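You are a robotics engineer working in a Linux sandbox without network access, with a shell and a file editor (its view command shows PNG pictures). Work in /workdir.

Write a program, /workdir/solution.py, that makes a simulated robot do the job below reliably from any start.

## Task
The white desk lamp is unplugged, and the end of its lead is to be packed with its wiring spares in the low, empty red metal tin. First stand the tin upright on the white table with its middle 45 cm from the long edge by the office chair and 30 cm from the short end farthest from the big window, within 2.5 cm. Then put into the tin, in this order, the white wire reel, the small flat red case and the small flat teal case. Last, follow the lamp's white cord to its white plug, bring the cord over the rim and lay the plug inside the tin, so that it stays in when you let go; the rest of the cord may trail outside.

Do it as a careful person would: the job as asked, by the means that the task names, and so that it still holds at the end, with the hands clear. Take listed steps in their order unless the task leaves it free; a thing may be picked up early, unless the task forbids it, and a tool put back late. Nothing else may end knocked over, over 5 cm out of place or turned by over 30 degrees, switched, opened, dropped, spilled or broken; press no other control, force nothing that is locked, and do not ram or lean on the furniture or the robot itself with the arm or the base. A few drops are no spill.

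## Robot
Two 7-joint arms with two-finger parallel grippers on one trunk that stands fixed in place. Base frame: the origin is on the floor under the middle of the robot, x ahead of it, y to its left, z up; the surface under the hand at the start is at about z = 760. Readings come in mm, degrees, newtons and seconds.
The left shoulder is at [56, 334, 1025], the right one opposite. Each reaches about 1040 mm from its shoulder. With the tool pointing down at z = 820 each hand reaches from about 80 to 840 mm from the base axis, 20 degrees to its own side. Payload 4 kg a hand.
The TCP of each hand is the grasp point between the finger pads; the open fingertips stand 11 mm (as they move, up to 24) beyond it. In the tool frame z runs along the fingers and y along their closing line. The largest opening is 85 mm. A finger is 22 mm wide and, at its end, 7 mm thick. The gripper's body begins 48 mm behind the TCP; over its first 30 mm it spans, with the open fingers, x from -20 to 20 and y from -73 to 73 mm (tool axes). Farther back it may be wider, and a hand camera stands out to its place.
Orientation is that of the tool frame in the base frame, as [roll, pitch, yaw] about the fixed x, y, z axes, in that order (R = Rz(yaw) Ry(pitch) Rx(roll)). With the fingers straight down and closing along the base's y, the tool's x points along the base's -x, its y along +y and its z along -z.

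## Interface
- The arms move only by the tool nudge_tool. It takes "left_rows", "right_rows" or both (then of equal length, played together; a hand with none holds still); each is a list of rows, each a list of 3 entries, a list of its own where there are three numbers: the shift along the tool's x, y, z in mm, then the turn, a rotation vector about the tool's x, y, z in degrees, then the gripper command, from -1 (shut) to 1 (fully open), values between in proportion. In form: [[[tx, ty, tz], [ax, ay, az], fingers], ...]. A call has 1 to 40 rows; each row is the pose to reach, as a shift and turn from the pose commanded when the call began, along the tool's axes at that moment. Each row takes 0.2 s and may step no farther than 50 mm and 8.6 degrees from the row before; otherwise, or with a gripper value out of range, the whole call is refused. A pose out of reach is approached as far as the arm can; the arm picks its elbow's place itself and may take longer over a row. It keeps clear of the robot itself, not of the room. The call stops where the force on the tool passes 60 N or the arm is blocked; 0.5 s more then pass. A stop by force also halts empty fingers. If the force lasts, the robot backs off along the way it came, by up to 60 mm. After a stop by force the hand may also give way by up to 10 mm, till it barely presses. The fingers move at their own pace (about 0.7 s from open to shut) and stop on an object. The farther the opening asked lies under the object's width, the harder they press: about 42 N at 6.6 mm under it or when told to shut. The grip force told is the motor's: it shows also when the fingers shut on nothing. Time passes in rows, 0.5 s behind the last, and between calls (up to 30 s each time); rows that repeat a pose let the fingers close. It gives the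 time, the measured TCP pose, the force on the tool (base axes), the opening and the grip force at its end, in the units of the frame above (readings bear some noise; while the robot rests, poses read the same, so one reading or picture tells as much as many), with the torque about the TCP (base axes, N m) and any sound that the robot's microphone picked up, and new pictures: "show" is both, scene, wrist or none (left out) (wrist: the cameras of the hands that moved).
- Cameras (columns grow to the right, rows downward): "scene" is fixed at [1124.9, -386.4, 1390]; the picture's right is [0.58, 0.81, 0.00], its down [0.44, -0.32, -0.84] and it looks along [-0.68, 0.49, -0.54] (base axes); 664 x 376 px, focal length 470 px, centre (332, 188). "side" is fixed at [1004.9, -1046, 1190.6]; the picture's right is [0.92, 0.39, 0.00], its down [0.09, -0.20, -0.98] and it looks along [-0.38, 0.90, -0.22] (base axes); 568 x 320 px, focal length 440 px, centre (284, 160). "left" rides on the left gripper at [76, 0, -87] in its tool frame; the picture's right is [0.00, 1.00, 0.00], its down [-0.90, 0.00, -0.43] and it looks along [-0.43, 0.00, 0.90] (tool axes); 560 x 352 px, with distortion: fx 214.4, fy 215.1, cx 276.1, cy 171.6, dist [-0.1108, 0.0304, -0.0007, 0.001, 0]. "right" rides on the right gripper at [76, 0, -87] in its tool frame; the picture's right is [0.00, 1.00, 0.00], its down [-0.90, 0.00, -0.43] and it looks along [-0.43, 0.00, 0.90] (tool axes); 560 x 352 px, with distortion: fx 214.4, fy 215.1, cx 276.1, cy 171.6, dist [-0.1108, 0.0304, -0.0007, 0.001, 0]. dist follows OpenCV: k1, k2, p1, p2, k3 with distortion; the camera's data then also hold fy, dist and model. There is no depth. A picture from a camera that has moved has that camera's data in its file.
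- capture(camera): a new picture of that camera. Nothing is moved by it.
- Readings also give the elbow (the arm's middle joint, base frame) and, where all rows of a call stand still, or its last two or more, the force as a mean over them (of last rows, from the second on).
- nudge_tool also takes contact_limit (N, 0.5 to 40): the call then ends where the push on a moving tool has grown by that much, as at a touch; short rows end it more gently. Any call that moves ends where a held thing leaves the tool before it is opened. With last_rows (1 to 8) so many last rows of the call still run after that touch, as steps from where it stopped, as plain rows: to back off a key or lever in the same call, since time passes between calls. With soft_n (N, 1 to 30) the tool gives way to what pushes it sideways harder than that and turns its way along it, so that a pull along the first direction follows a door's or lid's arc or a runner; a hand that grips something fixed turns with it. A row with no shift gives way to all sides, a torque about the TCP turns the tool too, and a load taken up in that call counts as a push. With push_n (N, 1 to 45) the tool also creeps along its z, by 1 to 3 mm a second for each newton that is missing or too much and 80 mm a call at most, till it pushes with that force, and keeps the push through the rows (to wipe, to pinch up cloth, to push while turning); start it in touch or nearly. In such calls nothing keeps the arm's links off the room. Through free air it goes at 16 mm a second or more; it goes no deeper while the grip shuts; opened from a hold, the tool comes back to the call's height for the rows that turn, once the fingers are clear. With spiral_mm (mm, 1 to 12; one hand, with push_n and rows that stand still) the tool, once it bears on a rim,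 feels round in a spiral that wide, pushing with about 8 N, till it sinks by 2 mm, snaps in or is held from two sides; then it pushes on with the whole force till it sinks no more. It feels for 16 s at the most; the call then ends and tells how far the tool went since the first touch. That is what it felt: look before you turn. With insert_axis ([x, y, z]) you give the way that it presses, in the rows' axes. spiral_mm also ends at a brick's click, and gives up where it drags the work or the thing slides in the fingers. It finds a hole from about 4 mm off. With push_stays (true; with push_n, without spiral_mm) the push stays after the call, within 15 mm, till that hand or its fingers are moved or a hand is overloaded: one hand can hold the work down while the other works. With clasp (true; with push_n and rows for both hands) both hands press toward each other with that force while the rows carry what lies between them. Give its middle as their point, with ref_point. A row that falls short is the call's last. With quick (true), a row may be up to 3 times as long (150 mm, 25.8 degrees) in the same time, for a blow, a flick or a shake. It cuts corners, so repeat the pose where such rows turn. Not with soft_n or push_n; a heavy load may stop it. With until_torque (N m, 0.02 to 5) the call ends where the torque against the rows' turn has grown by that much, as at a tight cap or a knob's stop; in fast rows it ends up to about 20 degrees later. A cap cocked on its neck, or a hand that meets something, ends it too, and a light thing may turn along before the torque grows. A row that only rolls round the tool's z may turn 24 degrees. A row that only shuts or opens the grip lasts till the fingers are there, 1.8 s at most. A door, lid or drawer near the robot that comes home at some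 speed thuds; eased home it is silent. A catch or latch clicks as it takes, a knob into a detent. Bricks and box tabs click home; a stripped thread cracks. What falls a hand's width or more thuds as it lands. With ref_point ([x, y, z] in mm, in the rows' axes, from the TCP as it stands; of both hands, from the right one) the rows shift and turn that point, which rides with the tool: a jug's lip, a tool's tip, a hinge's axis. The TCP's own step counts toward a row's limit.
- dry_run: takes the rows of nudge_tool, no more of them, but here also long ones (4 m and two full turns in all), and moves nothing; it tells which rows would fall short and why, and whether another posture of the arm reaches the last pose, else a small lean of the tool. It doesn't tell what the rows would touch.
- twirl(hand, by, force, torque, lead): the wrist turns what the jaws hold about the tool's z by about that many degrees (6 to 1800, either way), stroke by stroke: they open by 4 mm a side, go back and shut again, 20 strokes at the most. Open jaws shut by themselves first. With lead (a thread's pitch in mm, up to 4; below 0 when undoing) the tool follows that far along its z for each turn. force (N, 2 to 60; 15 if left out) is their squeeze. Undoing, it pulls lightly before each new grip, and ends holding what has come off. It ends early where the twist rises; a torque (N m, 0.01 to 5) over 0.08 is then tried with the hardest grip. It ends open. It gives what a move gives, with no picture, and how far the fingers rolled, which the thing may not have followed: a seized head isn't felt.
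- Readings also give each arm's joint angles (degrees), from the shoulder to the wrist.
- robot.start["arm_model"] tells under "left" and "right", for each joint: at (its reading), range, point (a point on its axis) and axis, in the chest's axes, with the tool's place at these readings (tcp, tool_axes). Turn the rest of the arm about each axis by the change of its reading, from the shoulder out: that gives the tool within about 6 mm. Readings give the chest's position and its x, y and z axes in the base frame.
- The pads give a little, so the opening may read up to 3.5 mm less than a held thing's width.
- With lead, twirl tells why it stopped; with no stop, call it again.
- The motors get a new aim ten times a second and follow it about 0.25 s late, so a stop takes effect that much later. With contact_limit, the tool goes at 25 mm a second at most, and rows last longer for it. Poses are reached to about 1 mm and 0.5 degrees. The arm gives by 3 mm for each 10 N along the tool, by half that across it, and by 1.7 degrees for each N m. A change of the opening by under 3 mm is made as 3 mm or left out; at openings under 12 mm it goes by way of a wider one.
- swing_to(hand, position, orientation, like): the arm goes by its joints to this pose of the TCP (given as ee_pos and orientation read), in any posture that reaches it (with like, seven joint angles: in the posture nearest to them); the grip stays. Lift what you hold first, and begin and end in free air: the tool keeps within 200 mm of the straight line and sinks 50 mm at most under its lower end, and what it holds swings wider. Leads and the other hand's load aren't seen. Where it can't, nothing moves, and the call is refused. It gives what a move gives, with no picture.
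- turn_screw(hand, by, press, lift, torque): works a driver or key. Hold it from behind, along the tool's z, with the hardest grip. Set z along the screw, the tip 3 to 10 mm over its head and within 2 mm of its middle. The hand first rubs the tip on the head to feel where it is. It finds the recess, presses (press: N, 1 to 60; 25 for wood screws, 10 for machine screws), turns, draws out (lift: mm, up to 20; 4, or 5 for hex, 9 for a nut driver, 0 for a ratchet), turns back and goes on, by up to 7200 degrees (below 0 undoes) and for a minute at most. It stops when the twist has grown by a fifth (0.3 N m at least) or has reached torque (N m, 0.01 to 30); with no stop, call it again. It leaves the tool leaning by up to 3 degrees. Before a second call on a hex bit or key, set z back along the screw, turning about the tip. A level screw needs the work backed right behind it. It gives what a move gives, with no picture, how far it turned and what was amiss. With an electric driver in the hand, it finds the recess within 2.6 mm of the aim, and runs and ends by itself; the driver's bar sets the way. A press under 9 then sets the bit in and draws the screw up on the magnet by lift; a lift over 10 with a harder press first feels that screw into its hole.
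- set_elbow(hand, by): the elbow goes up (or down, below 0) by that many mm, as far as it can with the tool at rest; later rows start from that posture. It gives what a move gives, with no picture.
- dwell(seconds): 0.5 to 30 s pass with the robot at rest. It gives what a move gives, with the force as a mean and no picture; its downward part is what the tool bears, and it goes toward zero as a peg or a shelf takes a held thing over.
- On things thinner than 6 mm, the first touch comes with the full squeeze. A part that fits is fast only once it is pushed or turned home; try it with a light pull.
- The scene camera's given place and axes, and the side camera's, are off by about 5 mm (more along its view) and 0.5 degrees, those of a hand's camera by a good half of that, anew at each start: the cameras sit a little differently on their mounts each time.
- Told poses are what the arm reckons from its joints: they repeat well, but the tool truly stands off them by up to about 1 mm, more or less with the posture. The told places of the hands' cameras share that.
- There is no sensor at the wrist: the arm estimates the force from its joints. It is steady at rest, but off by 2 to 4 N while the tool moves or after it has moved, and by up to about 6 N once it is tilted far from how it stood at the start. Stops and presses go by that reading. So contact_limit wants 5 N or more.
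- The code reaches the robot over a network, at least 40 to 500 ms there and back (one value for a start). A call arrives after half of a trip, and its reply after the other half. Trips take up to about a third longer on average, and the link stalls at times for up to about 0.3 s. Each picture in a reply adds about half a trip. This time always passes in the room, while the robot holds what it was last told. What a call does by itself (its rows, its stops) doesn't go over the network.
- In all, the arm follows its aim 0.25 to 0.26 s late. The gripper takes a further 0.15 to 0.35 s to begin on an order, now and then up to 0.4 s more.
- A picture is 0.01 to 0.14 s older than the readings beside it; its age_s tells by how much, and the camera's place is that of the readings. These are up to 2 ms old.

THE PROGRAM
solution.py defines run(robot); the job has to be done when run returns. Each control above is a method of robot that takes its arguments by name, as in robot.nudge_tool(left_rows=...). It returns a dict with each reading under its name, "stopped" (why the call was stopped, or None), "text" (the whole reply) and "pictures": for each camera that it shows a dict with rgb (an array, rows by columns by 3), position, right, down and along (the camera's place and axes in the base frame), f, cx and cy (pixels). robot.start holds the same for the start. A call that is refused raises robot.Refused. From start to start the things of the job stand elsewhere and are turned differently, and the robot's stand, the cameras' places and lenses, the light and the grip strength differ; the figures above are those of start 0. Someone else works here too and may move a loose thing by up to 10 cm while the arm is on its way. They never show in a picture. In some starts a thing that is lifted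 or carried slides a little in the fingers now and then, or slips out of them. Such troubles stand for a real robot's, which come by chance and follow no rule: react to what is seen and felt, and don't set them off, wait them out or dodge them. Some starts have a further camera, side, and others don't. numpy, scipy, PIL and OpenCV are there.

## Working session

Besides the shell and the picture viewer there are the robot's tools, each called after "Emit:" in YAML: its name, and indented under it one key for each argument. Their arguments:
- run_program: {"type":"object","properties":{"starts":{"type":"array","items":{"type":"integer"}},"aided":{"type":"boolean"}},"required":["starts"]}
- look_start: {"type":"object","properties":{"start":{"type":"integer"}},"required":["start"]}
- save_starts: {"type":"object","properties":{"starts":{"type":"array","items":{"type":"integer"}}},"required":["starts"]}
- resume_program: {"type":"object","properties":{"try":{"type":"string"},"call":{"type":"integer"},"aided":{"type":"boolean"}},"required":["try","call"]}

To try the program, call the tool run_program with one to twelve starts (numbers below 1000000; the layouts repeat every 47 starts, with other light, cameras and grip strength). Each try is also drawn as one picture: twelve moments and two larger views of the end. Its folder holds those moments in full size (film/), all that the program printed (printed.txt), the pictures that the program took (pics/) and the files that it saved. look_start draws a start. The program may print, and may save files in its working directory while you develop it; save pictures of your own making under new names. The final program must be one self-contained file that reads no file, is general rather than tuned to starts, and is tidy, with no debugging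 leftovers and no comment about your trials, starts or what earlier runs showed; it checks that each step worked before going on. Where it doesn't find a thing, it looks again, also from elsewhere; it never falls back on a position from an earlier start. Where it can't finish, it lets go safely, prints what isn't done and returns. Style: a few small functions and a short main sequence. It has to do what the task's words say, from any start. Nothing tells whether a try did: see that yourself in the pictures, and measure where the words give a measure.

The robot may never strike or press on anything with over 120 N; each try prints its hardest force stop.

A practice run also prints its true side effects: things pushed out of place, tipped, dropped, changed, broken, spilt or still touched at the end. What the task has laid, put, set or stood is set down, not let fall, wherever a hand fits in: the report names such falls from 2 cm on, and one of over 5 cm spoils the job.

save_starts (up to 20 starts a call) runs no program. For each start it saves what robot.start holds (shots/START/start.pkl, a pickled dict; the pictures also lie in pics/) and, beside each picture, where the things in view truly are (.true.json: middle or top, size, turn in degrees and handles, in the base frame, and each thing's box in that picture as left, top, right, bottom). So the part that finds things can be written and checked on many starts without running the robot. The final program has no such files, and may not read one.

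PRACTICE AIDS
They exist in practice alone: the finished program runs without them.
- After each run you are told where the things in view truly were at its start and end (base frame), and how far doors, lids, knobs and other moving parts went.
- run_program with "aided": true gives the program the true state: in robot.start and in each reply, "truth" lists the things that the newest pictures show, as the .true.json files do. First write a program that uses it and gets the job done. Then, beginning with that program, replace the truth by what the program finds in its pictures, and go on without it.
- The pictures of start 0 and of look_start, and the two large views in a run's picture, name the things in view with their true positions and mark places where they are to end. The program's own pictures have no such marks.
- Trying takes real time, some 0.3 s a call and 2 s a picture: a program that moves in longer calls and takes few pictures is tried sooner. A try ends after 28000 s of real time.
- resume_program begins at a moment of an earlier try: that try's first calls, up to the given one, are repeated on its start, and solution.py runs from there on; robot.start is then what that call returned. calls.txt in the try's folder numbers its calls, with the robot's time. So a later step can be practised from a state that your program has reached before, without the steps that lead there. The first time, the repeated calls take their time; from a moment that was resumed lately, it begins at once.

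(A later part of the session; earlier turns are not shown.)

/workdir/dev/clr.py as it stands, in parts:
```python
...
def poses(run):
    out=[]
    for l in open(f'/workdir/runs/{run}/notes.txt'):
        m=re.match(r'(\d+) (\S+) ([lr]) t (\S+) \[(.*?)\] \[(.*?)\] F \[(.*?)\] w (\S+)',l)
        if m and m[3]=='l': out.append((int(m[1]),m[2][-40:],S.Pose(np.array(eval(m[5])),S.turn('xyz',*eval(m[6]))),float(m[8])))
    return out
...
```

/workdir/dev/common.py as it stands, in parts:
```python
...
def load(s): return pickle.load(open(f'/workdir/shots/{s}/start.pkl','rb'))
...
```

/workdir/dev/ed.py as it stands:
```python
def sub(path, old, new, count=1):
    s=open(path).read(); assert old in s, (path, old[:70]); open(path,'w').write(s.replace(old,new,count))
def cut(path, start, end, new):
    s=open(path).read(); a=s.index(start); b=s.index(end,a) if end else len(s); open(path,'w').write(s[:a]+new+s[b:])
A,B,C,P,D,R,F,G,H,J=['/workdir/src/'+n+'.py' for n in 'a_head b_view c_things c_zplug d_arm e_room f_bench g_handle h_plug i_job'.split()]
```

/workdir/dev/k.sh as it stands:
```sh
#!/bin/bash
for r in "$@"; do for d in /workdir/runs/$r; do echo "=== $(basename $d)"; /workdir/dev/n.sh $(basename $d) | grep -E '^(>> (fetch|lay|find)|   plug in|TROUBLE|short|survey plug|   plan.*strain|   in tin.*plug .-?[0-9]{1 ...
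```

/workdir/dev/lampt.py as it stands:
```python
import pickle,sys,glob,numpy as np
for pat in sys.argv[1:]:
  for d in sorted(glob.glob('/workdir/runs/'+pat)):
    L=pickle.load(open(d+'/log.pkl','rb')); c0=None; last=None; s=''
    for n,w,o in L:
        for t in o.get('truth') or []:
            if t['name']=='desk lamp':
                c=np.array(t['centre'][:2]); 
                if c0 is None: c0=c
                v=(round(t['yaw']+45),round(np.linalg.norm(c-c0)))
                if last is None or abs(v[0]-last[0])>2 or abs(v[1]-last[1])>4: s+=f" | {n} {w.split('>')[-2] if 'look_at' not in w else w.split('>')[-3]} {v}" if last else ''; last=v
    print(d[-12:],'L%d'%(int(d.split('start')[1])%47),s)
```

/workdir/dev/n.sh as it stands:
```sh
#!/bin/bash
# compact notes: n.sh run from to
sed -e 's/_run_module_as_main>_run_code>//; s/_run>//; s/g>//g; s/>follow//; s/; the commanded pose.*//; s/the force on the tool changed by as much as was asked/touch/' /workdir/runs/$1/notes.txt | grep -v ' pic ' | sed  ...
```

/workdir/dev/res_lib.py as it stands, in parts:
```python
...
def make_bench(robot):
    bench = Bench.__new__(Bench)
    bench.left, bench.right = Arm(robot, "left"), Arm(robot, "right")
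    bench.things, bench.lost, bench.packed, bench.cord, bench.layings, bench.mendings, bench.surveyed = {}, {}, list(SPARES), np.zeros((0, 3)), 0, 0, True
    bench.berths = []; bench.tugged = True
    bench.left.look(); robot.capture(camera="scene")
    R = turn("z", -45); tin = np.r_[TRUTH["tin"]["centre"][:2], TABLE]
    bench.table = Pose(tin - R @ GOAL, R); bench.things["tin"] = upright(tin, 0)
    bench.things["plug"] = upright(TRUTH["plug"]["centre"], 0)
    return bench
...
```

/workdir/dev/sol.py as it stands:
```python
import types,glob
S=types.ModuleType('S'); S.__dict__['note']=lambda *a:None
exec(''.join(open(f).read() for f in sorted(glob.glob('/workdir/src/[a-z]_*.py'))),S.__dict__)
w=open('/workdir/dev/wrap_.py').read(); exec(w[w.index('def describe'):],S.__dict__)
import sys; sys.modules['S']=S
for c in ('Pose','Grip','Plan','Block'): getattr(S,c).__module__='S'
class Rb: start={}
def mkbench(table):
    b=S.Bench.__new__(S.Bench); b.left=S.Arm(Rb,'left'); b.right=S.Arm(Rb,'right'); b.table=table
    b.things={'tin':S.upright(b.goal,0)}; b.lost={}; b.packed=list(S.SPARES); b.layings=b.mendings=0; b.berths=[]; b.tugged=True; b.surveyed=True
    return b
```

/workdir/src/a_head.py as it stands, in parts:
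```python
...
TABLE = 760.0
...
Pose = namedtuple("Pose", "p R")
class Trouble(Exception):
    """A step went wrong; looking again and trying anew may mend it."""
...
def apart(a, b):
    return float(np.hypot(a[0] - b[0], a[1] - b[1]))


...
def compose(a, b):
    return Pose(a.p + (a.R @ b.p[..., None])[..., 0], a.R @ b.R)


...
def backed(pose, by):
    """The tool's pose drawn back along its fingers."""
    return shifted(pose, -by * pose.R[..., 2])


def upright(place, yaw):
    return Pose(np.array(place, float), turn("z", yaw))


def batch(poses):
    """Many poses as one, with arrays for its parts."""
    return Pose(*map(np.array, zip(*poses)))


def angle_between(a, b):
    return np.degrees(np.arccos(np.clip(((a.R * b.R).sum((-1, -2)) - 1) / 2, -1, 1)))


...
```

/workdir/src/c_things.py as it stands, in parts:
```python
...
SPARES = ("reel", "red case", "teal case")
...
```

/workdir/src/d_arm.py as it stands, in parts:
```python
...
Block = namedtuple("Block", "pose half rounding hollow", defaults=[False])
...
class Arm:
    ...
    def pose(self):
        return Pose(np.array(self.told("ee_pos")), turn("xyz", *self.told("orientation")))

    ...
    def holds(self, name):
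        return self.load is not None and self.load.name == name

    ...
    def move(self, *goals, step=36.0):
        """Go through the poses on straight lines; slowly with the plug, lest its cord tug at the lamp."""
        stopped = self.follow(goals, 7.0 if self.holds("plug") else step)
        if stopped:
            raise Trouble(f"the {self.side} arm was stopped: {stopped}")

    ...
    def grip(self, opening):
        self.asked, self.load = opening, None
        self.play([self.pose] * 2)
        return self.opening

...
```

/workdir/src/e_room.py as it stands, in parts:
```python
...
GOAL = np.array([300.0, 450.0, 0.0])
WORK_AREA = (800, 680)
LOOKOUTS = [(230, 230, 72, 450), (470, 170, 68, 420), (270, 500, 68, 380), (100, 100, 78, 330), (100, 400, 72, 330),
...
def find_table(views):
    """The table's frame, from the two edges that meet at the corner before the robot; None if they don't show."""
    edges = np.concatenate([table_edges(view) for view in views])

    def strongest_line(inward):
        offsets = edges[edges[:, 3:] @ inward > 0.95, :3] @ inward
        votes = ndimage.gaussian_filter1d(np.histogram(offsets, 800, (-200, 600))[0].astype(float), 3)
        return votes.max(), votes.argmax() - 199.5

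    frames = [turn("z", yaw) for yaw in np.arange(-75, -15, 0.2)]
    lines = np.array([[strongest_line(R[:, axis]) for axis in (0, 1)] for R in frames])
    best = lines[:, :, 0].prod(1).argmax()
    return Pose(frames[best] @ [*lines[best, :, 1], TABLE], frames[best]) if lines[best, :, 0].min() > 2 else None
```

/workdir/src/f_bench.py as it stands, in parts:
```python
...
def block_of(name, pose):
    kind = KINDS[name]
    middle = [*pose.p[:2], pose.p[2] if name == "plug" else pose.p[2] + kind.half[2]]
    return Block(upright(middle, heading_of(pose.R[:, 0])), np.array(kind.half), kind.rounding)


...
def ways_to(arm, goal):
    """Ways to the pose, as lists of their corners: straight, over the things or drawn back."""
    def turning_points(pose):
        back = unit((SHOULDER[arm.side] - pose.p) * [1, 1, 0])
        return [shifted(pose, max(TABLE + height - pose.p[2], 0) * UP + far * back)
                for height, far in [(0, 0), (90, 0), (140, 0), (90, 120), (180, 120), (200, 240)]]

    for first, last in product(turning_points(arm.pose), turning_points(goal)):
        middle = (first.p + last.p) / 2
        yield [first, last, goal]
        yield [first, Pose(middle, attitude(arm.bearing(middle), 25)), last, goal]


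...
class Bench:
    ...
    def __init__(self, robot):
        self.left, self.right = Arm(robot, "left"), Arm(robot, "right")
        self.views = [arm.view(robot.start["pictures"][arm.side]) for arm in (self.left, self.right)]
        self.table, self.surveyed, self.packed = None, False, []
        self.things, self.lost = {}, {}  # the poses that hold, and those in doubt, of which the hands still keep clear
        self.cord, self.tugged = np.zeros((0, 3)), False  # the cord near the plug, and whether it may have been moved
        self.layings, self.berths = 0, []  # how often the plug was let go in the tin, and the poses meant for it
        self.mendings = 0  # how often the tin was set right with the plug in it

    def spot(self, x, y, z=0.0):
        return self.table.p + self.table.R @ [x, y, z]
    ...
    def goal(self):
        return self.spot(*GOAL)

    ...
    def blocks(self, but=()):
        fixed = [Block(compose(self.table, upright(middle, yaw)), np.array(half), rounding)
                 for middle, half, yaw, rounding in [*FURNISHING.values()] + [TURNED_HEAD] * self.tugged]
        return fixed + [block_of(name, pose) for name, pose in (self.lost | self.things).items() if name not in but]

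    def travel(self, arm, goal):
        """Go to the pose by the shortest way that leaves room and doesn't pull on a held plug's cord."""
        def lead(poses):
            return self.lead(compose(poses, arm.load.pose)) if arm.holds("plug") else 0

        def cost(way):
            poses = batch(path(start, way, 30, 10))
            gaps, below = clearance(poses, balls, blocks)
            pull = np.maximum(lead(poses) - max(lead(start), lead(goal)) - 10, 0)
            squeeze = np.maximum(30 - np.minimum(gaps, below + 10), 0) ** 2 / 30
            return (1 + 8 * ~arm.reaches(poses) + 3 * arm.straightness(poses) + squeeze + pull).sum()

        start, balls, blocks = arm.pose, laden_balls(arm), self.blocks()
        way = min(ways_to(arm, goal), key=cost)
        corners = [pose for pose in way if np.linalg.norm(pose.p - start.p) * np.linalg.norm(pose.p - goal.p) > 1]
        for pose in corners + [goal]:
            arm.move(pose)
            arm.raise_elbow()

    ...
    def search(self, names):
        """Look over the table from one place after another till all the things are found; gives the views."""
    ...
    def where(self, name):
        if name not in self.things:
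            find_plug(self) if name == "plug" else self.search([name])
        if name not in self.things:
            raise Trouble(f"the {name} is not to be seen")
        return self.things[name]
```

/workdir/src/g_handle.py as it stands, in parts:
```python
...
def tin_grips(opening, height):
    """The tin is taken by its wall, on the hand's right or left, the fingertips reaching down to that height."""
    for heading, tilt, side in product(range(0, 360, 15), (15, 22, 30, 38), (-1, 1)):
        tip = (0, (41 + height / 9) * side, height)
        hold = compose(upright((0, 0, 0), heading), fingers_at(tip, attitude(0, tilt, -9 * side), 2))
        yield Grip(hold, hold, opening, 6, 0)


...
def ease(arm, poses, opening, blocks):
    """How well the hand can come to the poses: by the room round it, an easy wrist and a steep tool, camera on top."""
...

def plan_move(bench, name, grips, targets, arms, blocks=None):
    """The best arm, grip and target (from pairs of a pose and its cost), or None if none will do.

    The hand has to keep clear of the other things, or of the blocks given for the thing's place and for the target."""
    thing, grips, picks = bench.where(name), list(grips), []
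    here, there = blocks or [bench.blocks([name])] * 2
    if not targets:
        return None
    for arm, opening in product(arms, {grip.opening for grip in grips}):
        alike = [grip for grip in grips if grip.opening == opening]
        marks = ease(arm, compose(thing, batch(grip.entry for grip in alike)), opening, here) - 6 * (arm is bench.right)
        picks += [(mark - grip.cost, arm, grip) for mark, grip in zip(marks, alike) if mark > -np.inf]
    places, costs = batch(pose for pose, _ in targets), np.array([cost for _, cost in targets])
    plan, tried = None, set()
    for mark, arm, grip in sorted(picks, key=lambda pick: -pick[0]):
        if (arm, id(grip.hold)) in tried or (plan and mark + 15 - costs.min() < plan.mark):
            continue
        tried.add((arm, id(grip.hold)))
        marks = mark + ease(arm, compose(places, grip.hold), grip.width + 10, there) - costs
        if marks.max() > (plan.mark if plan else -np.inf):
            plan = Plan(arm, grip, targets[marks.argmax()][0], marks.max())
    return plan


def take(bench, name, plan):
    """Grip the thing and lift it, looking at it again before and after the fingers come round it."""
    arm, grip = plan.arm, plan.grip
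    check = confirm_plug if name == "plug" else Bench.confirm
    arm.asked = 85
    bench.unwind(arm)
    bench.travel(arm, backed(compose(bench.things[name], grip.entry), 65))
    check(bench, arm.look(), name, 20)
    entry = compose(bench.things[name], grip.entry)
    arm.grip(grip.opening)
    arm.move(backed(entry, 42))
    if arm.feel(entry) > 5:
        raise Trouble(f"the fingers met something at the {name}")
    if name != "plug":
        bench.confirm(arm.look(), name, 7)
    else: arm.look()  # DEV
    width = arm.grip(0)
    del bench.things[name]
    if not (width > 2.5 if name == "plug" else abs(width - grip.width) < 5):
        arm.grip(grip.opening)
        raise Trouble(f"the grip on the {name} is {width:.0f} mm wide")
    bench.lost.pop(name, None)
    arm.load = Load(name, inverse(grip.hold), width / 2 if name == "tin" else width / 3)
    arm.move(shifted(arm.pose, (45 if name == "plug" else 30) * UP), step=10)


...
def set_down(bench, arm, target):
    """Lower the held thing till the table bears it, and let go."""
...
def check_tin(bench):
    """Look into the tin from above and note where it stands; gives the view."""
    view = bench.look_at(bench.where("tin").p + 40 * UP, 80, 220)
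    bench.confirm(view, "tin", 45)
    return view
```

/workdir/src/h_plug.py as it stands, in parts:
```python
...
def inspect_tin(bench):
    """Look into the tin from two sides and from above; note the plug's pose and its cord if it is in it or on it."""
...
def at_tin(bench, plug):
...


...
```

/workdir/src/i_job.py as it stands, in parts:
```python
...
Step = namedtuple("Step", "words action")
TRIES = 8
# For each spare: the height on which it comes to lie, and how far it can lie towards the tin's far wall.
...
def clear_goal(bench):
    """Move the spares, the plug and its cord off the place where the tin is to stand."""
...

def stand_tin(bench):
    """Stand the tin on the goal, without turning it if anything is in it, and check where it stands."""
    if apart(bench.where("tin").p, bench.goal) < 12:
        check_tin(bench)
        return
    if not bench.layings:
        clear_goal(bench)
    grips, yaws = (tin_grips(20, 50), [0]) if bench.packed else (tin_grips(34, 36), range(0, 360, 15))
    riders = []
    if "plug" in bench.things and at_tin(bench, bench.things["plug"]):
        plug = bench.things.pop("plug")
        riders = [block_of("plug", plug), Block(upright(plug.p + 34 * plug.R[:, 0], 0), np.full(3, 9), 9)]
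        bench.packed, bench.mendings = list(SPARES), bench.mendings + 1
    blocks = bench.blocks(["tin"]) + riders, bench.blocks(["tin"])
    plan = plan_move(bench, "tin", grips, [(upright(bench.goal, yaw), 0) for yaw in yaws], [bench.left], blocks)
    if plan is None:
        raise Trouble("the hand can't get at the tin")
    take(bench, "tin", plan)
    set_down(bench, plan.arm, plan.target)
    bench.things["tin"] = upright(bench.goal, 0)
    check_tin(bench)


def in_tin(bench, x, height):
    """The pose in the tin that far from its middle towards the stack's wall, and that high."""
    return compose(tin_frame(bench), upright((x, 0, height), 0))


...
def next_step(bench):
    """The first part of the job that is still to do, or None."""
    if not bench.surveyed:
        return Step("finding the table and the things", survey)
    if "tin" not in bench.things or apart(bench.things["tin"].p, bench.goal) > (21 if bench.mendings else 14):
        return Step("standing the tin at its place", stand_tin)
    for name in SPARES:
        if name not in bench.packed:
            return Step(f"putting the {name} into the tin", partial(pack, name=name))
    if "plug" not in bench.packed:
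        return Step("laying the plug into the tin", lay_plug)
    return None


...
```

```bash
cd /workdir/dev; ./k.sh "038*270" | cut -c1-230; grep -n "" ../runs/038_start270/notes.txt | sed -n '/>> lay_plug/,$p' | grep -E "take|lower_plug|TROUBLE|short|fit tin|let_go|set_down" | cut -c1-215 | head -70; python lampt.py '038*'
```

```text
=== 038_start270
survey plug [190.2 894.3  28.1] 203.6
TROUBLE the tin isn't as it was last seen
TROUBLE the tin isn't as it was last seen
>> fetch_near reel
short 0.7
TROUBLE the red case left the fingers
short 0.5
>> fetch_near teal case
short 1.3
>> lay_plug
   plan ('left', 66, 10.7, [280.0, 456.0, 64.0], 'mark', -51.5) side askew 18 tip 0,0 tilt 48 lean -1 twist 23 gap -2 BERTH yaw 105 dip 0 roll 0 tilt 48 lean 0 twist 70 strain 46
>> fetch_plug
   plan ('left', 60, 7.4, [171.0, 641.0, 31.0], 'mark', -60.8) side askew 0 tip -10,-0 tilt 47 lean 5 twist 23 gap -2 strain 3
   plan ('left', 60, 9.9, [280.0, 456.0, 59.0], 'mark', -13.2) side askew 0 tip 10,0 tilt 11 lean -0 twist 56 gap 30 BERTH yaw 90 dip 15 roll 0 tilt 27 lean 0 twist 54 strain 57
short 12.7 predicted 51.6
   in tin: reel [13, 3, 14] t0 red case [13, 2, 31] t0 teal case [16, 2, 45] t0 plug [-20, 0, 49] t7 tin-goal [11.   6.1] tilt 0
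   plug in tin [-21.6  -1.6  53. ] body [-21.6  -3.   62.4] cord [-0.   1.   0.1] top [-0.  -0.1  1. ] 185.6 white [100.]
   in tin: reel [5, 11, 14] t0 red case [6, 9, 31] t0 teal case [13, -3, 45] t0 plug [-16, 12, 59] t28 tin-goal [-28.  -19.9] tilt 0
TROUBLE the fingers met something at the tin
TROUBLE the fingers met something at the tin
TROUBLE the fingers met something at the tin
TROUBLE the fingers met something at the tin
267:160 g>fetch_plug>take>travel>move>follow l t 252.4 [862.9, 443.0, 849.8] [179.7, -39.4, 7.9] F [0.1, 2.2, 0.7] w 85.1 0.1 [-18, 58, -21, 66, 41, 22, -29] 1247  
268:161 g>fetch_plug>take>travel>move>follow l t 253.6 [910.4, 430.9, 849.5] [172.9, -46.8, 30.0] F [0.3, 2.0, 0.3] w 85.1 0.1 [0, 62, 5, 60, 39, 17, -59] 1225  
269:162 g>fetch_plug>take>travel>move>follow l t 254.3 [909.4, 430.3, 843.4] [172.9, -46.9, 30.1] F [-0.5, 3.1, 0.0] w 85.1 0.1 [0, 62, 6, 61, 39, 16, -60] 1222  
270:163 pic ['left'] attempt>g>lay_plug>g>fetch_plug>take>look
272:164 g>lay_plug>g>fetch_plug>take>grip l t 255.9 [909.3, 430.6, 843.7] [172.9, -46.9, 30.1] F [-0.6, 3.2, -0.1] w 60.4 0.2 [0, 62, 6, 61, 39, 16, -60] 1222  
273:165 lay_plug>g>fetch_plug>take>move>follow l t 256.8 [926.2, 437.4, 827.7] [173.1, -46.9, 30.2] F [-1.3, 1.1, 1.5] w 60.4 0.1 [-1, 66, 4, 55, 38, 18, -58] 1198  
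274:166 lay_plug>g>fetch_plug>take>feel>follow l t 259.1 [955.2, 447.9, 800.5] [173.1, -47.0, 30.2] F [-1.4, 0.6, 1.8] w 60.4 0.1 [-3, 73, 0, 44, 37, 22, -53] 1150  
275:167 pic ['left'] attempt>g>lay_plug>g>fetch_plug>take>look
276:168 g>lay_plug>g>fetch_plug>take>grip l t 261.3 [955.2, 447.8, 800.6] [173.1, -47.0, 30.1] F [-1.5, 1.9, 0.8] w 36.3 41.1 [-3, 73, 0, 44, 37, 22, -53] 1150  
277:169 lay_plug>g>fetch_plug>take>move>follow l t 263.2 [955.2, 447.7, 845.4] [173.1, -46.9, 30.1] F [-0.6, 1.7, -0.9] w 36.3 41.3 [-4, 69, -3, 43, 36, 26, -50] 1175  
278:170 g>fetch_plug>set_down>travel>move>follow l t 267.4 [867.2, 362.0, 848.4] [179.9, -25.1, 1.8] F [1.0, 2.0, 0.5] w 36.0 41.2 [-10, 65, -26, 43, 29, 51, -11] 1204  
279:171 g>fetch_plug>set_down>travel>move>follow l t 272.4 [779.4, 273.6, 848.8] [172.9, -47.2, 78.0] F [0.4, 0.3, -2.0] w 36.3 41.6 [28, 70, 18, 41, 32, 73, -108] 1165  
280:172 g>fetch_plug>set_down>travel>move>follow l t 273.7 [779.7, 275.5, 824.3] [173.5, -46.9, 77.9] F [0.2, 1.2, 0.2] w 36.0 41.4 [28, 72, 18, 41, 32, 72, -108] 1150  
281:173 lay_plug>g>fetch_plug>set_down>feel>follow l t 275.5 [779.8, 273.7, 800.7] [172.6, -47.3, 78.4] F [-1.6, 1.0, 7.3] w 36.0 41.3 [28, 74, 18, 41, 32, 70, -111] 1136  
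282:174 lay_plug>g>fetch_plug>set_down>let_go>grip l t 277.7 [780.0, 273.6, 800.7] [172.6, -47.3, 78.2] F [-1.3, 1.9, -0.2] w 54.1 0.1 [28, 74, 18, 41, 32, 70, -111] 1137  
283:175 g>fetch_plug>set_down>let_go>move>follow l t 280.2 [751.3, 206.5, 863.3] [172.6, -46.6, 78.5] F [0.6, 2.9, -0.7] w 54.1 0.1 [34, 70, 18, 39, 31, 79, -110] 1167  
299:188 g>lay_plug>take>travel>move>follow l t 307.9 [795.3, 288.3, 880.8] [-179.6, -11.3, 52.9] F [1.6, 1.5, 0.6] w 84.8 0.1 [12, 69, 32, 21, -20, 86, -54] 1173  
300:189 pic ['left'] RESUME>attempt>g>lay_plug>take>look
302:190 attempt>g>lay_plug>take>grip l t 309.4 [795.2, 288.2, 880.6] [-179.6, -11.2, 52.8] F [0.7, 1.3, 0.5] w 60.1 0.1 [12, 69, 32, 21, -20, 86, -54] 1173  
303:191 attempt>g>lay_plug>take>move>follow l t 310.3 [798.1, 291.4, 859.2] [-179.6, -11.2, 52.8] F [1.3, -0.6, 1.4] w 60.1 0.1 [12, 70, 31, 23, -20, 84, -54] 1165  
304:192 attempt>g>lay_plug>take>feel>follow l t 312.6 [803.5, 297.7, 817.1] [179.7, -11.3, 52.9] F [0.5, 0.3, 2.0] w 60.1 0.0 [12, 72, 31, 27, -20, 78, -53] 1153  
305:193 pic ['left'] RESUME>attempt>g>lay_plug>take>look
306:194 attempt>g>lay_plug>take>grip l t 314.3 [803.5, 297.6, 817.5] [179.7, -11.3, 52.9] F [0.7, 0.1, 2.0] w 36.0 41.9 [12, 72, 31, 27, -20, 78, -53] 1153  
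307:195 attempt>g>lay_plug>take>move>follow l t 316.3 [803.6, 298.2, 862.3] [179.7, -11.3, 52.9] F [2.1, 1.9, -0.3] w 36.0 41.8 [11, 70, 30, 21, -20, 84, -54] 1163  
308:196 g>lay_plug>lower_plug>travel>move>follow l t 318.2 [803.8, 297.0, 900.5] [179.6, -11.3, 52.9] F [0.5, 2.1, -0.2] w 36.0 42.0 [9, 71, 30, 11, -20, 92, -55] 1157  
309:197 g>lay_plug>lower_plug>travel>move>follow l t 325.1 [730.9, 89.1, 898.6] [-179.8, -26.9, 33.8] F [2.4, 4.9, -1.3] w 36.0 42.0 [44, 57, 38, 55, -9, 60, -56] 1250  
310:198 g>lay_plug>lower_plug>travel>move>follow l t 325.9 [730.4, 87.8, 892.8] [-179.9, -26.8, 33.8] F [1.8, 2.7, 0.5] w 36.0 41.8 [44, 58, 38, 55, -9, 59, -56] 1248  
311:199 pic ['left'] RESUME>attempt>g>lay_plug>lower_plug>look
312:   fit tin 1 104 [743.2  71.7] err [1.2 1.7] -0.0
313:200 attempt>g>lay_plug>lower_plug>move>follow l t 326.8 [729.3, 89.2, 887.7] [179.9, -27.3, 34.4] F [1.6, 1.6, 1.1] w 36.0 41.9 [45, 58, 38, 56, -9, 58, -57] 1247  
314:201 attempt>g>lay_plug>lower_plug>feel>follow l t 329.6 [729.7, 88.5, 845.8] [-179.9, -27.1, 33.9] F [1.0, 3.1, 3.8] w 36.0 42.1 [45, 61, 38, 59, -11, 54, -56] 1228 stopped in row 11 (left hand): the force on th
315:short 12.7 predicted 51.6
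316:202 pic ['left'] RESUME>attempt>g>lay_plug>lower_plug>look
317:203 attempt>g>lay_plug>lower_plug>move>follow l t 330.5 [728.9, 89.2, 846.4] [180.0, -27.0, 33.9] F [3.4, 1.4, 1.3] w 36.0 41.7 [45, 60, 38, 59, -11, 53, -56] 1230  
318:204 attempt>g>lay_plug>lower_plug>let_go>grip l t 331.8 [729.0, 89.2, 846.4] [180.0, -27.0, 33.9] F [1.8, 2.0, -0.4] w 43.9 0.4 [45, 60, 38, 59, -11, 53, -56] 1230  
319:205 g>lay_plug>lower_plug>let_go>move>follow l t 334.6 [691.0, 63.9, 935.5] [-180.0, -27.1, 33.9] F [0.5, 0.8, -0.6] w 43.9 0.0 [50, 52, 40, 59, -8, 62, -58] 1278  
333:   fit tin 1 117 [755.6  77.4] err [2.6 0.4] -0.0
334:   fit tin 3 117 [755.6  77.3] err [2.6 0.3] -0.0
340:217 g>stand_tin>take>travel>move>follow l t 358.6 [629.5, 62.7, 892.4] [-170.1, -21.8, 11.4] F [2.1, 3.1, 0.4] w 85.1 0.0 [66, 61, 72, 73, -42, 64, -18] 1221  
341:218 attempt>g>stand_tin>take>travel>raise_elbow l t 361.5 [630.1, 62.6, 891.6] [-170.1, -21.7, 11.3] F [-0.2, 2.2, 0.9] w 85.1 0.1 [42, 46, 12, 72, 16, 56, -56] 1317  
342:219 g>stand_tin>take>travel>move>follow l t 362.9 [738.4, 11.2, 890.6] [-170.2, -21.2, 11.2] F [-0.1, 3.4, 1.7] w 85.1 0.1 [36, 67, 10, 26, 12, 79, -47] 1191  
343:220 pic ['left'] RESUME>attempt>g>stand_tin>take>look
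344:   fit tin 1 111 [755.   78.1] err [2.  1.1] -0.0
345:221 attempt>g>stand_tin>take>grip l t 364.9 [738.2, 11.1, 891.4] [-170.3, -21.3, 11.2] F [0.8, 3.7, 1.8] w 19.5 0.1 [36, 66, 10, 27, 12, 79, -47] 1193  
346:222 attempt>g>stand_tin>take>move>follow l t 365.8 [745.7, 17.2, 870.2] [-170.2, -21.8, 11.2] F [-1.0, 1.4, 0.4] w 19.5 0.0 [36, 67, 11, 29, 13, 75, -48] 1186  
347:223 attempt>g>stand_tin>take>feel>follow l t 368.1 [759.1, 26.6, 835.6] [-170.3, -21.9, 11.7] F [-0.6, 0.2, 4.7] w 19.5 0.0 [34, 70, 11, 28, 12, 73, -48] 1165  
348:224 pic ['left'] RESUME>attempt>g>stand_tin>take>look
349:   fit tin 1 103 [756.6  79.1] err [1.6 1.1] -0.0
350:225 attempt>g>stand_tin>take>grip l t 369.8 [760.4, 28.4, 835.8] [-170.4, -22.1, 11.7] F [-0.5, 2.1, 5.1] w 3.6 38.3 [34, 70, 11, 29, 12, 72, -48] 1167  
351:226 attempt>g>stand_tin>take>move>follow l t 371.2 [759.8, 27.4, 862.5] [-170.5, -21.9, 11.7] F [1.3, 1.1, -1.5] w 3.6 37.3 [34, 69, 11, 26, 12, 76, -47] 1173  
352:227 g>stand_tin>set_down>travel>move>follow l t 372.8 [648.7, 75.3, 862.6] [-170.5, -22.0, 11.7] F [1.5, 2.1, 0.1] w 3.6 38.0 [40, 49, 13, 72, 16, 52, -55] 1301  
353:228 g>stand_tin>set_down>travel>move>follow l t 373.6 [638.1, 70.8, 857.5] [-170.3, -21.5, 11.3] F [0.9, 2.3, -1.3] w 3.6 37.7 [41, 48, 13, 73, 16, 52, -56] 1303  
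354:229 g>stand_tin>set_down>travel>move>follow l t 375.0 [745.4, 20.3, 856.4] [-170.1, -21.2, 11.7] F [-0.2, 1.7, 0.6] w 3.3 36.7 [35, 68, 11, 29, 12, 75, -48] 1180  
355:230 attempt>g>stand_tin>set_down>feel>follow l t 377.0 [746.6, 19.4, 837.5] [-170.2, -22.1, 11.4] F [-0.4, 3.1, 0.2] w 2.6 37.4 [36, 68, 11, 33, 12, 71, -49] 1179 stopped in row 6 (left hand): the force on the t
356:231 attempt>g>stand_tin>set_down>let_go>grip l t 378.3 [746.9, 19.9, 837.3] [-170.1, -22.1, 10.9] F [-1.7, 1.7, 0.5] w 20.8 0.4 [36, 68, 11, 33, 12, 70, -49] 1180  
357:232 g>stand_tin>set_down>let_go>move>follow l t 380.0 [727.7, 6.3, 886.9] [-170.2, -22.1, 11.4] F [1.2, 2.1, 0.0] w 20.8 0.1 [38, 64, 12, 33, 12, 75, -49] 1206  
362:   fit tin 1 2 [743.5  70.5] err [29.5 19.5] -0.0
363:   fit tin 3 111 [716.1  52.4] err [2.1 1.4] -0.0
368:236 g>stand_tin>take>travel>move>follow l t 385.1 [709.4, 117.8, 895.4] [170.7, -14.6, -12.4] F [0.8, 0.1, 0.1] w 84.8 0.1 [6, 49, -16, 64, 5, 53, -4] 1302  
369:237 pic ['left'] RESUME>attempt>g>stand_tin>take>look
370:   fit tin 1 112 [716.3  52.2] err [2.3 1.2] -0.0
371:238 attempt>g>stand_tin>take>grip l t 387.2 [709.2, 118.2, 894.9] [170.7, -14.6, -12.4] F [0.5, 0.3, 0.6] w 19.5 0.0 [6, 49, -16, 64, 5, 53, -4] 1302  
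372:239 attempt>g>stand_tin>take>move>follow l t 388.1 [714.5, 110.6, 872.9] [170.9, -14.8, -12.9] F [1.4, 0.8, -0.9] w 19.5 0.1 [7, 51, -16, 64, 5, 51, -4] 1290  
373:240 attempt>g>stand_tin>take>feel>follow l t 389.9 [719.0, 106.6, 854.4] [170.9, -14.8, -12.9] F [-0.6, -0.4, 2.4] w 19.5 0.1 [8, 53, -16, 63, 5, 50, -4] 1279 stopped in row 6 (left hand): the force on the tool 
374:TROUBLE the fingers met something at the tin
378:241 g>stand_tin>take>travel>move>follow l t 391.6 [709.4, 117.0, 895.6] [170.3, -14.8, -12.1] F [2.5, 1.3, 1.4] w 84.8 0.1 [6, 49, -16, 64, 4, 53, -4] 1303  
379:242 pic ['left'] RESUME>attempt>g>stand_tin>take>look
380:   fit tin 1 114 [717.8  50.4] err [2.8 1.4] -0.0
381:243 attempt>g>stand_tin>take>grip l t 393.5 [709.4, 117.0, 895.3] [170.3, -14.8, -12.1] F [2.5, 1.4, 1.3] w 20.1 0.1 [6, 49, -16, 64, 4, 53, -4] 1303  
382:244 attempt>g>stand_tin>take>move>follow l t 394.4 [716.2, 108.4, 873.5] [171.0, -15.0, -12.8] F [1.7, 0.0, -0.6] w 20.1 0.0 [8, 51, -16, 63, 5, 51, -5] 1290  
038_start235 L0  | 287 check_tin (6, 4)
038_start236 L1 
038_start238 L3  | 164 lower_plug (19, 24)
038_start240 L5 
038_start241 L6 
038_start244 L9 
038_start249 L14  | 147 lower_plug (18, 22)
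038_start250 L15 
038_start265 L30  | 242 lower_plug (13, 13)
038_start268 L33 
038_start269 L34 
038_start270 L35  | 235 check_tin (22, 27)
```

View /workdir/runs/038_start270/film.png

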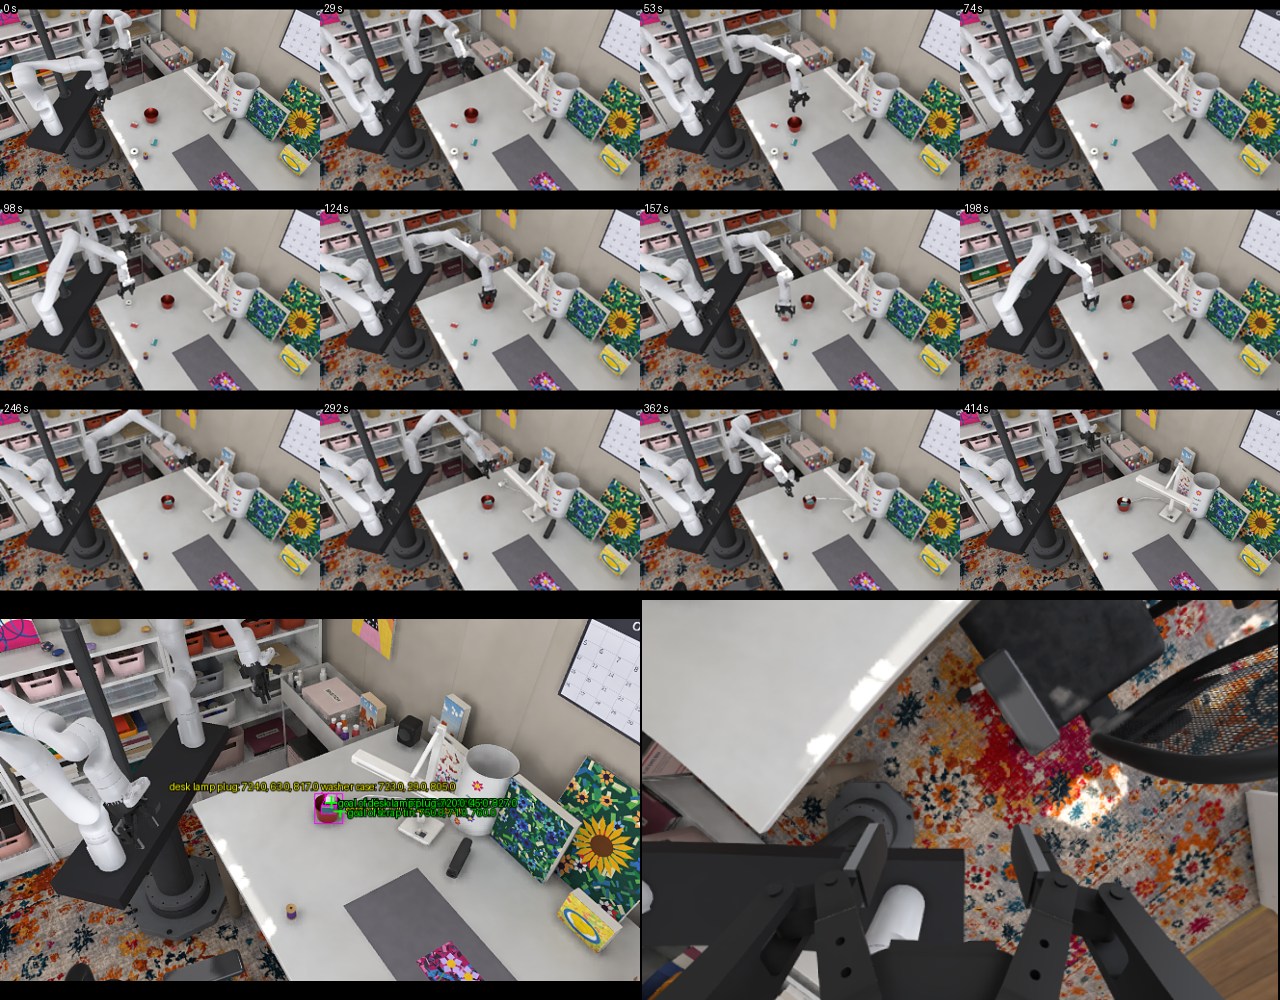

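```bash
cd /workdir/dev; cat > goalerr.py <<'E'
import glob,re,sys,numpy as np
E=[]
for pat in sys.argv[1:]:
  for d in sorted(glob.glob('/workdir/runs/'+pat)):
    fit=None;last=None
    if not glob.glob(d+'/notes.txt'): continue
    for l in open(d+'/notes.txt'):
        m=re.match(r'   fit tin \d+ \S+ \[(.*?)\] err \[(.*?)\]',l)
        if m: fit=[np.array(x.split(),float) for x in m.groups()]
        m=re.search(r'tin-goal \[(.*?)\]',l)
        if m and fit: last=(fit[0]-fit[1]-np.array(m[1].split(),float),fit[1])
    if last is None: continue
    g=last[0]; t=np.array([749.2,70.8])+35.355*np.round((g-[749.2,70.8])/35.355)
    E.append(np.r_[g-t,g-t-last[1]]); 
E=np.array(E); print(len(E),'mean',E.mean(0).round(1),'sd',E.std(0).round(1)); print(np.sort(np.hypot(E[:,2],E[:,3])).round(1))
E
python goalerr.py '01[2-4]*' '02[89]*' '03*'
```

```text
80 mean [-1.2  2.8 -2.9  3.1] sd [1.7 2.  1.9 2.1]
[2.3 2.8 2.8 2.9 3.1 3.1 3.1 3.2 3.2 3.3 3.5 3.5 3.5 3.6 3.6 3.7 3.8 4.
 4.1 4.1 4.1 4.1 4.2 4.2 4.2 4.2 4.2 4.3 4.3 4.4 4.4 4.4 4.6 4.6 4.6 4.6
 4.6 4.7 4.7 4.7 4.9 5.  5.  5.  5.  5.1 5.1 5.1 5.2 5.2 5.3 5.3 5.4 5.4
 5.5 5.5 5.5 5.6 5.6 5.7 5.8 5.9 6.  6.2 6.2 6.3 6.3 6.3 6.3 6.4 6.4 6.5
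 6.6 6.8 6.9 6.9 7.1 7.2 8.3 9.4]
```

```bash
cd /workdir/dev; python - <<'E'
from ed import *
sub(R,'''    return Pose(frames[best] @ [*lines[best, :, 1], TABLE], frames[best]) if lines[best, :, 0].min() > 2 else None
''','''    votes, offsets = lines[best].T
    return Pose(frames[best] @ [*(offsets + PALE_EDGE), TABLE], frames[best]) if votes.min() > 2 else None
''')
sub(R,'WORK_AREA = ','''PALE_EDGE = (3.0, 0.0)  # by how much the table seems larger, as the side of its short end shows pale too
WORK_AREA = ''')
cut(F,'    def travel(self, arm, goal):','        def cost(way):','''    def travel(self, arm, goal):
        """Go to the pose by the shortest way that leaves room and doesn't pull on the cord."""
        def lead(poses):
            tethered = arm.holds("plug") or (arm.holds("tin") and self.layings)
            return self.lead(compose(poses, arm.load.pose)) if tethered else 0

''')
sub(F,'''    for first, last in product(turning_points(arm.pose), turning_points(goal)):
''','''    if np.linalg.norm(goal.p - arm.pose.p) < 50 and angle_between(goal, arm.pose) < 10:
        yield [goal]
        return
    for first, last in product(turning_points(arm.pose), turning_points(goal)):
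''')
sub(F,'''        self.mendings = 0  # how often the tin was set right with the plug in it
''','''        self.mendings = 0  # how often the tin was set right with the plug in it
        self.balked = []  # the tool's poses in grips that failed
''')
sub(G,'''        marks = ease(arm, compose(thing, batch(grip.entry for grip in alike)), opening, here) - 6 * (arm is bench.right)
''','''        entries = compose(thing, batch(grip.entry for grip in alike))
        marks = ease(arm, entries, opening, here) - 6 * (arm is bench.right) - sum(likeness(entries, bench.balked))
''')
sub(G,'''def plan_move(''','''def likeness(poses, others):
    """For each of the others, a cost for the poses that are much like it."""
    return [np.maximum(15 - np.linalg.norm(poses.p - other.p, axis=1) / 2 - angle_between(other, poses) / 3, 0)
            for other in others]


def plan_move(''')
sub(G,'''    arm.move(backed(entry, 42))
''','''    arm.move(backed(entry, 42))
    bench.balked.append(entry)
''')
sub(G,'''    bench.lost.pop(name, None)
''','''    bench.balked.pop()
    bench.lost.pop(name, None)
''')
cut(J,'def stand_tin(bench):','def in_tin(','''def plug_riders(bench):
    """Blocks for the plug and its sleeve if they are in the tin; moving the tin means checking the plug anew."""
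    if bench.layings and "plug" not in bench.things:
        inspect_tin(bench)
    if "plug" not in bench.things or not at_tin(bench, bench.things["plug"]):
        return []
    plug = bench.things.pop("plug")
    bench.packed, bench.mendings = list(SPARES), bench.mendings + 1
    return [block_of("plug", plug), Block(upright(plug.p + 34 * plug.R[:, 0], 0), np.full(3, 9), 9)]


def stand_tin(bench):
    """Stand the tin on the goal, without turning it if anything is in it, and check where it stands."""
    if apart(bench.where("tin").p, bench.goal) > 12:
        if not bench.layings:
            clear_goal(bench)
        riders, others = plug_riders(bench), bench.blocks(["tin"])
        grips, yaws = (tin_grips(20, 50), [0]) if bench.packed else (tin_grips(34, 36), range(0, 360, 15))
        targets = [(upright(bench.goal, yaw), 0) for yaw in yaws]
        plan = plan_move(bench, "tin", grips, targets, [bench.left], (others + riders, others))
        if plan is None:
            raise Trouble("the hand can't get at the tin")
        take(bench, "tin", plan)
        set_down(bench, plan.arm, plan.target)
        bench.things["tin"] = upright(bench.goal, 0)
    check_tin(bench)


''')
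sub(J,'''    if "tin" not in bench.things or apart(bench.things["tin"].p, bench.goal) > (21 if bench.mendings else 14):
''','''    tolerance = 21 if bench.mendings else 17 if bench.layings else 14
    if "tin" not in bench.things or apart(bench.things["tin"].p, bench.goal) > tolerance:
''')
sub(J,'TRIES = 8','TRIES = 10')
E
sed -i 's/b.berths=\[\];/b.berths=[]; b.balked=[];/' sol.py; sed -i 's/bench.berths = \[\];/bench.berths = []; bench.balked = [];/' res_lib.py
sed -n '/^def take/,/^def let_go/p' ../src/g_handle.py; for r in 235 236 238 265 240; do ./k.sh "038*$r" | sed -n '1p;/lay_plug/,$p' | grep -v "in tin: reel" | cut -c1-200; done; grep -B3 -m2 "TROUBLE the tin isn" ../runs/038_start240/notes.txt ../runs/038_start270/notes.txt ../runs/038_start268/notes.txt| grep -E "fit|TROUBLE" | cut -c18-
```

```text
def take(bench, name, plan):
    """Grip the thing and lift it, looking at it again before and after the fingers come round it."""
    arm, grip = plan.arm, plan.grip
    check = confirm_plug if name == "plug" else Bench.confirm
    arm.asked = 85
    bench.unwind(arm)
    bench.travel(arm, backed(compose(bench.things[name], grip.entry), 65))
    check(bench, arm.look(), name, 20)
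    entry = compose(bench.things[name], grip.entry)
    arm.grip(grip.opening)
    arm.move(backed(entry, 42))
    bench.balked.append(entry)
    if arm.feel(entry) > 5:
        raise Trouble(f"the fingers met something at the {name}")
    if name != "plug":
        bench.confirm(arm.look(), name, 7)
    else: arm.look()  # DEV
    width = arm.grip(0)
    del bench.things[name]
    if not (width > 2.5 if name == "plug" else abs(width - grip.width) < 5):
        arm.grip(grip.opening)
        raise Trouble(f"the grip on the {name} is {width:.0f} mm wide")
    bench.balked.pop()
    bench.lost.pop(name, None)
    arm.load = Load(name, inverse(grip.hold), width / 2 if name == "tin" else width / 3)
    arm.move(shifted(arm.pose, (45 if name == "plug" else 30) * UP), step=10)


def let_go(arm, play):
=== 038_start235
>> lay_plug
   plan ('left', 60, 9.7, [283.0, 457.0, 59.0], 'mark', -11.5) side askew 0 tip 15,4 tilt 16 lean 0 twist 25 gap 30 BERTH yaw 90 dip 15 roll 0 tilt 39 lean 0 twist 54 strain 41
TROUBLE the plug left the fingers
>> lay_plug
>> find_plug
   plan ('left', 60, 9.4, [283.0, 457.0, 62.0], 'mark', -26.9) side askew 8 tip 15,9 tilt 39 lean 39 twist 25 gap 27 BERTH yaw -0 dip 15 roll 0 tilt 39 lean 0 twist 36 strain 119
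short 4.3 predicted 58.8
   plug in tin [-66.9 -20.2  52.4] body [-65.5 -17.3  61.3] cord [-0.3  0.9 -0.3] top [0.1 0.3 0.9] 48.7 white [100.]
TROUBLE the plug doesn't lie down in the tin
>> lay_plug
   plug in tin [-70.6  -6.2  52.8] body [-68.1  -4.6  61.8] cord [-0.1  1.  -0.1] top [0.3 0.2 0.9] 49.0 white [100.]
>> find_plug
   plan ('left', 30, 13.3, [271.0, 462.0, 63.0], 'mark', -27.1) sleeve askew 0 tip 34,1 tilt 3 lean 3 twist 6 gap 30 BERTH yaw 120 dip 30 roll -60 tilt 18 lean 0 twist 81 strain 53
short 9.4 predicted 59.7
   plug in tin [-20.6   4.6  56.3] body [-22.3   4.5  65.7] cord [0.2 1.  0. ] top [-0.2 -0.   1. ] 194.5 white [100.]
>> lay_plug
   plug in tin [-26.    2.   61.7] body [-25.6   0.9  71.1] cord [-0.   1.   0.1] top [ 0.  -0.1  1. ] 185.6 white [100.]
=== 038_start236
>> lay_plug
   plan ('left', 66, 21.7, [282.0, 456.0, 68.0], 'mark', -48.0) end askew 8 tip -5,-8 tilt 53 lean 17 twist 39 gap 21 BERTH yaw 150 dip 15 roll 30 tilt 23 lean -15 twist 20 strain 106
>> fetch_plug
   plan ('left', 66, 21.4, [184.0, 669.0, 32.0], 'mark', -65.6) end askew 0 tip -15,4 tilt 51 lean 12 twist 40 gap 16 strain 4
   plan ('left', 66, 19.6, [282.0, 456.0, 65.0], 'mark', -45.9) end askew 8 tip -5,-8 tilt 35 lean 23 twist 69 gap 30 BERTH yaw 165 dip 15 roll 30 tilt 33 lean -15 twist 32 strain 90
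short 20.5 predicted 62.0
   plug in tin [-15.1   7.5  62.1] body [-16.5  11.4  70.6] cord [-1.   0.  -0.2] top [-0.2  0.4  0.9] 204.5 white [100.]
TROUBLE the plug doesn't lie down in the tin
>> lay_plug
   plug in tin [-14.6   6.9  62.2] body [-16.   10.8  70.7] cord [-1.   0.  -0.2] top [-0.2  0.4  0.9] 209.3 white [100.]
   plan ('left', 60, 27.0, [281.0, 460.0, 60.0], 'mark', -41.0) side askew 18 tip 15,4 tilt 45 lean 7 twist 30 gap 11 BERTH yaw 180 dip 15 roll -0 tilt 21 lean 0 twist 36 strain 35
short 17.1 predicted 56.9
   plug in tin [-27.    0.   60.1] body [-20.7   3.5  66.4] cord [-0.7  0.   0.7] top [0.7 0.4 0.7] 179.1 white [100.]
=== 038_start238
>> lay_plug
   plan ('left', 30, 34.1, [282.0, 456.0, 60.0], 'mark', -57.5) sleeve askew 0 tip 8,-26 tilt 48 lean -48 twist 102 gap 13 BERTH yaw -105 dip 75 roll 75 tilt 21 lean -6 twist 13 strain 44
>> fetch_plug
   plan ('left', 30, 33.1, [179.0, 620.0, 27.0], 'mark', -89.8) sleeve askew 0 tip 1,-26 tilt 49 lean -48 twist 93 gap 17 strain 3
   plan ('left', 30, 22.0, [282.0, 456.0, 63.0], 'mark', -29.1) sleeve askew 0 tip 31,-7 tilt 37 lean -27 twist 106 gap 30 BERTH yaw 0 dip 30 roll -15 tilt 23 lean -21 twist 25 strain 37
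short 25.2 predicted 60.2
TROUBLE the plug doesn't go down into the tin
>> lay_plug
   plan ('left', 60, 11.0, [284.0, 454.0, 67.0], 'mark', -19.7) side askew 8 tip 5,-4 tilt 36 lean -6 twist 78 gap 30 BERTH yaw 30 dip 30 roll 15 tilt 23 lean -13 twist 2 strain 40
short 7.6 predicted 64.0
   plug in tin [-17.7  -1.   62.3] body [-21.3  -2.3  71. ] cord [0.8 0.4 0.4] top [-0.4 -0.1  0.9] 164.3 white [100.]
TROUBLE the plug doesn't lie down in the tin
>> lay_plug
   plug in tin [-18.   -1.4  63. ] body [-21.6  -2.2  71.7] cord [0.8 0.4 0.4] top [-0.4 -0.1  0.9] 160.9 white [100.]
   plan ('left', 60, 20.5, [282.0, 455.0, 59.0], 'mark', -22.4) side askew 0 tip 10,-4 tilt 23 lean 6 twist 7 gap 16 BERTH yaw 90 dip 15 roll 0 tilt 15 lean 0 twist 54 strain 64
TROUBLE the plug lies askew in the fingers
>> lay_plug
   plan ('left', 30, 20.1, [282.0, 455.0, 59.0], 'mark', -38.0) sleeve askew 0 tip 23,-17 tilt 36 lean -36 twist 4 gap 30 BERTH yaw 75 dip 75 roll -75 tilt 27 lean -1 twist 43 strain 40
short 21.4 predicted 56.0
   plug in tin [-19.3  -3.8  58.4] body [-28.5  -3.9  55.9] cord [-0.3  0.1  1. ] top [-1.  -0.  -0.3] 137.6 white [100.]
=== 038_start265
>> lay_plug
   plan ('left', 30, 35.6, [284.0, 458.0, 59.0], 'mark', -65.0) sleeve askew 0 tip -4,-26 tilt 51 lean -51 twist 96 gap 10 BERTH yaw -135 dip 75 roll 120 tilt 10 lean 5 twist 29 strain 58
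>> fetch_plug
   plan ('left', 66, 14.5, [158.0, 686.0, 27.0], 'mark', -92.8) side askew 0 tip -10,4 tilt 66 lean 1 twist 20 gap -2 strain 3
   plan ('left', 30, 23.0, [284.0, 458.0, 59.0], 'mark', -25.5) sleeve askew 0 tip -15,-22 tilt 19 lean 13 twist 52 gap 30 BERTH yaw -75 dip 60 roll -0 tilt 10 lean 10 twist 87 strain 33
short 19.2 predicted 53.5
   plug in tin [-20.9  -8.3  59.8] body [-22.3   1.   61.4] cord [-0.  -0.2  1. ] top [-0.1  1.   0.2] 187.6 white [100.]
>> lay_plug
   plug in tin [10.9  3.1 46. ] body [ 1.7  5.1 44.8] cord [-0.2 -0.5  0.8] top [-1.   0.2 -0.1] 39.1 white [96.4]
>> find_plug
   plan ('left', 30, 24.5, [277.0, 452.0, 59.0], 'mark', -30.1) sleeve askew 0 tip 9,-25 tilt 15 lean -2 twist 36 gap 15 BERTH yaw -117 dip 89 roll 63 tilt 18 lean -0 twist 11 strain 7
short 23.9 predicted 52.0
   plug in tin [-17.7   3.8  53.8] body [-26.6   6.1  51.4] cord [-0.2  0.1  1. ] top [-0.9  0.2 -0.3] 164.6 white [100.]
=== 038_start240
>> lay_plug
   plan ('left', 60, 6.9, [278.0, 454.0, 59.0], 'mark', -2.5) side askew 0 tip 10,0 tilt 12 lean -0 twist 16 gap 29 BERTH yaw 90 dip 15 roll 0 tilt 27 lean 0 twist 54 strain 19
short 19.8 predicted 51.6
   plug in tin [-18.4 -11.1  58.7] body [-19.3 -10.3  68.1] cord [-0.5  0.8 -0.1] top [-0.1  0.1  1. ] 207.4 white [100.]
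240/notes.txt-   fit tin 1 8 [675.  124.6] err [60.   1.6] 0.0
240/notes.txt-   fit tin 3 110 [627.4 124.4] err [12.4  1.4] 0.0
240/notes.txt:TROUBLE the tin isn't as it was last seen
240/notes.txt-   fit tin 1 86 [608.5 123. ] err [5.5 1. ] 0.0
240/notes.txt-   fit tin 2 119 [605.9 122.2] err [2.9 0.2] 0.0
240/notes.txt:TROUBLE the tin isn't as it was last seen
270/notes.txt-   fit tin 1 35 [671.3 -95. ] err [-10.7  19. ] -0.0
270/notes.txt-   fit tin 3 119 [675.4 -98.9] err [-6.6 15.1] -0.0
270/notes.txt:TROUBLE the tin isn't as it was last seen
270/notes.txt-   fit tin 1 4 [680.6 -98.4] err [-25.4  52.6] -0.0
270/notes.txt-   fit tin 3 118 [ 708.3 -151.2] err [ 2.3 -0.2] -0.0
270/notes.txt:TROUBLE the tin isn't as it was last seen
268/notes.txt-   fit tin 1 4 [595.9  71.9] err [-51.1   7.9] 0.0
268/notes.txt-   fit tin 2 117 [649.7  62.5] err [ 2.7 -1.5] 0.0
268/notes.txt:TROUBLE the tin isn't as it was last seen
```

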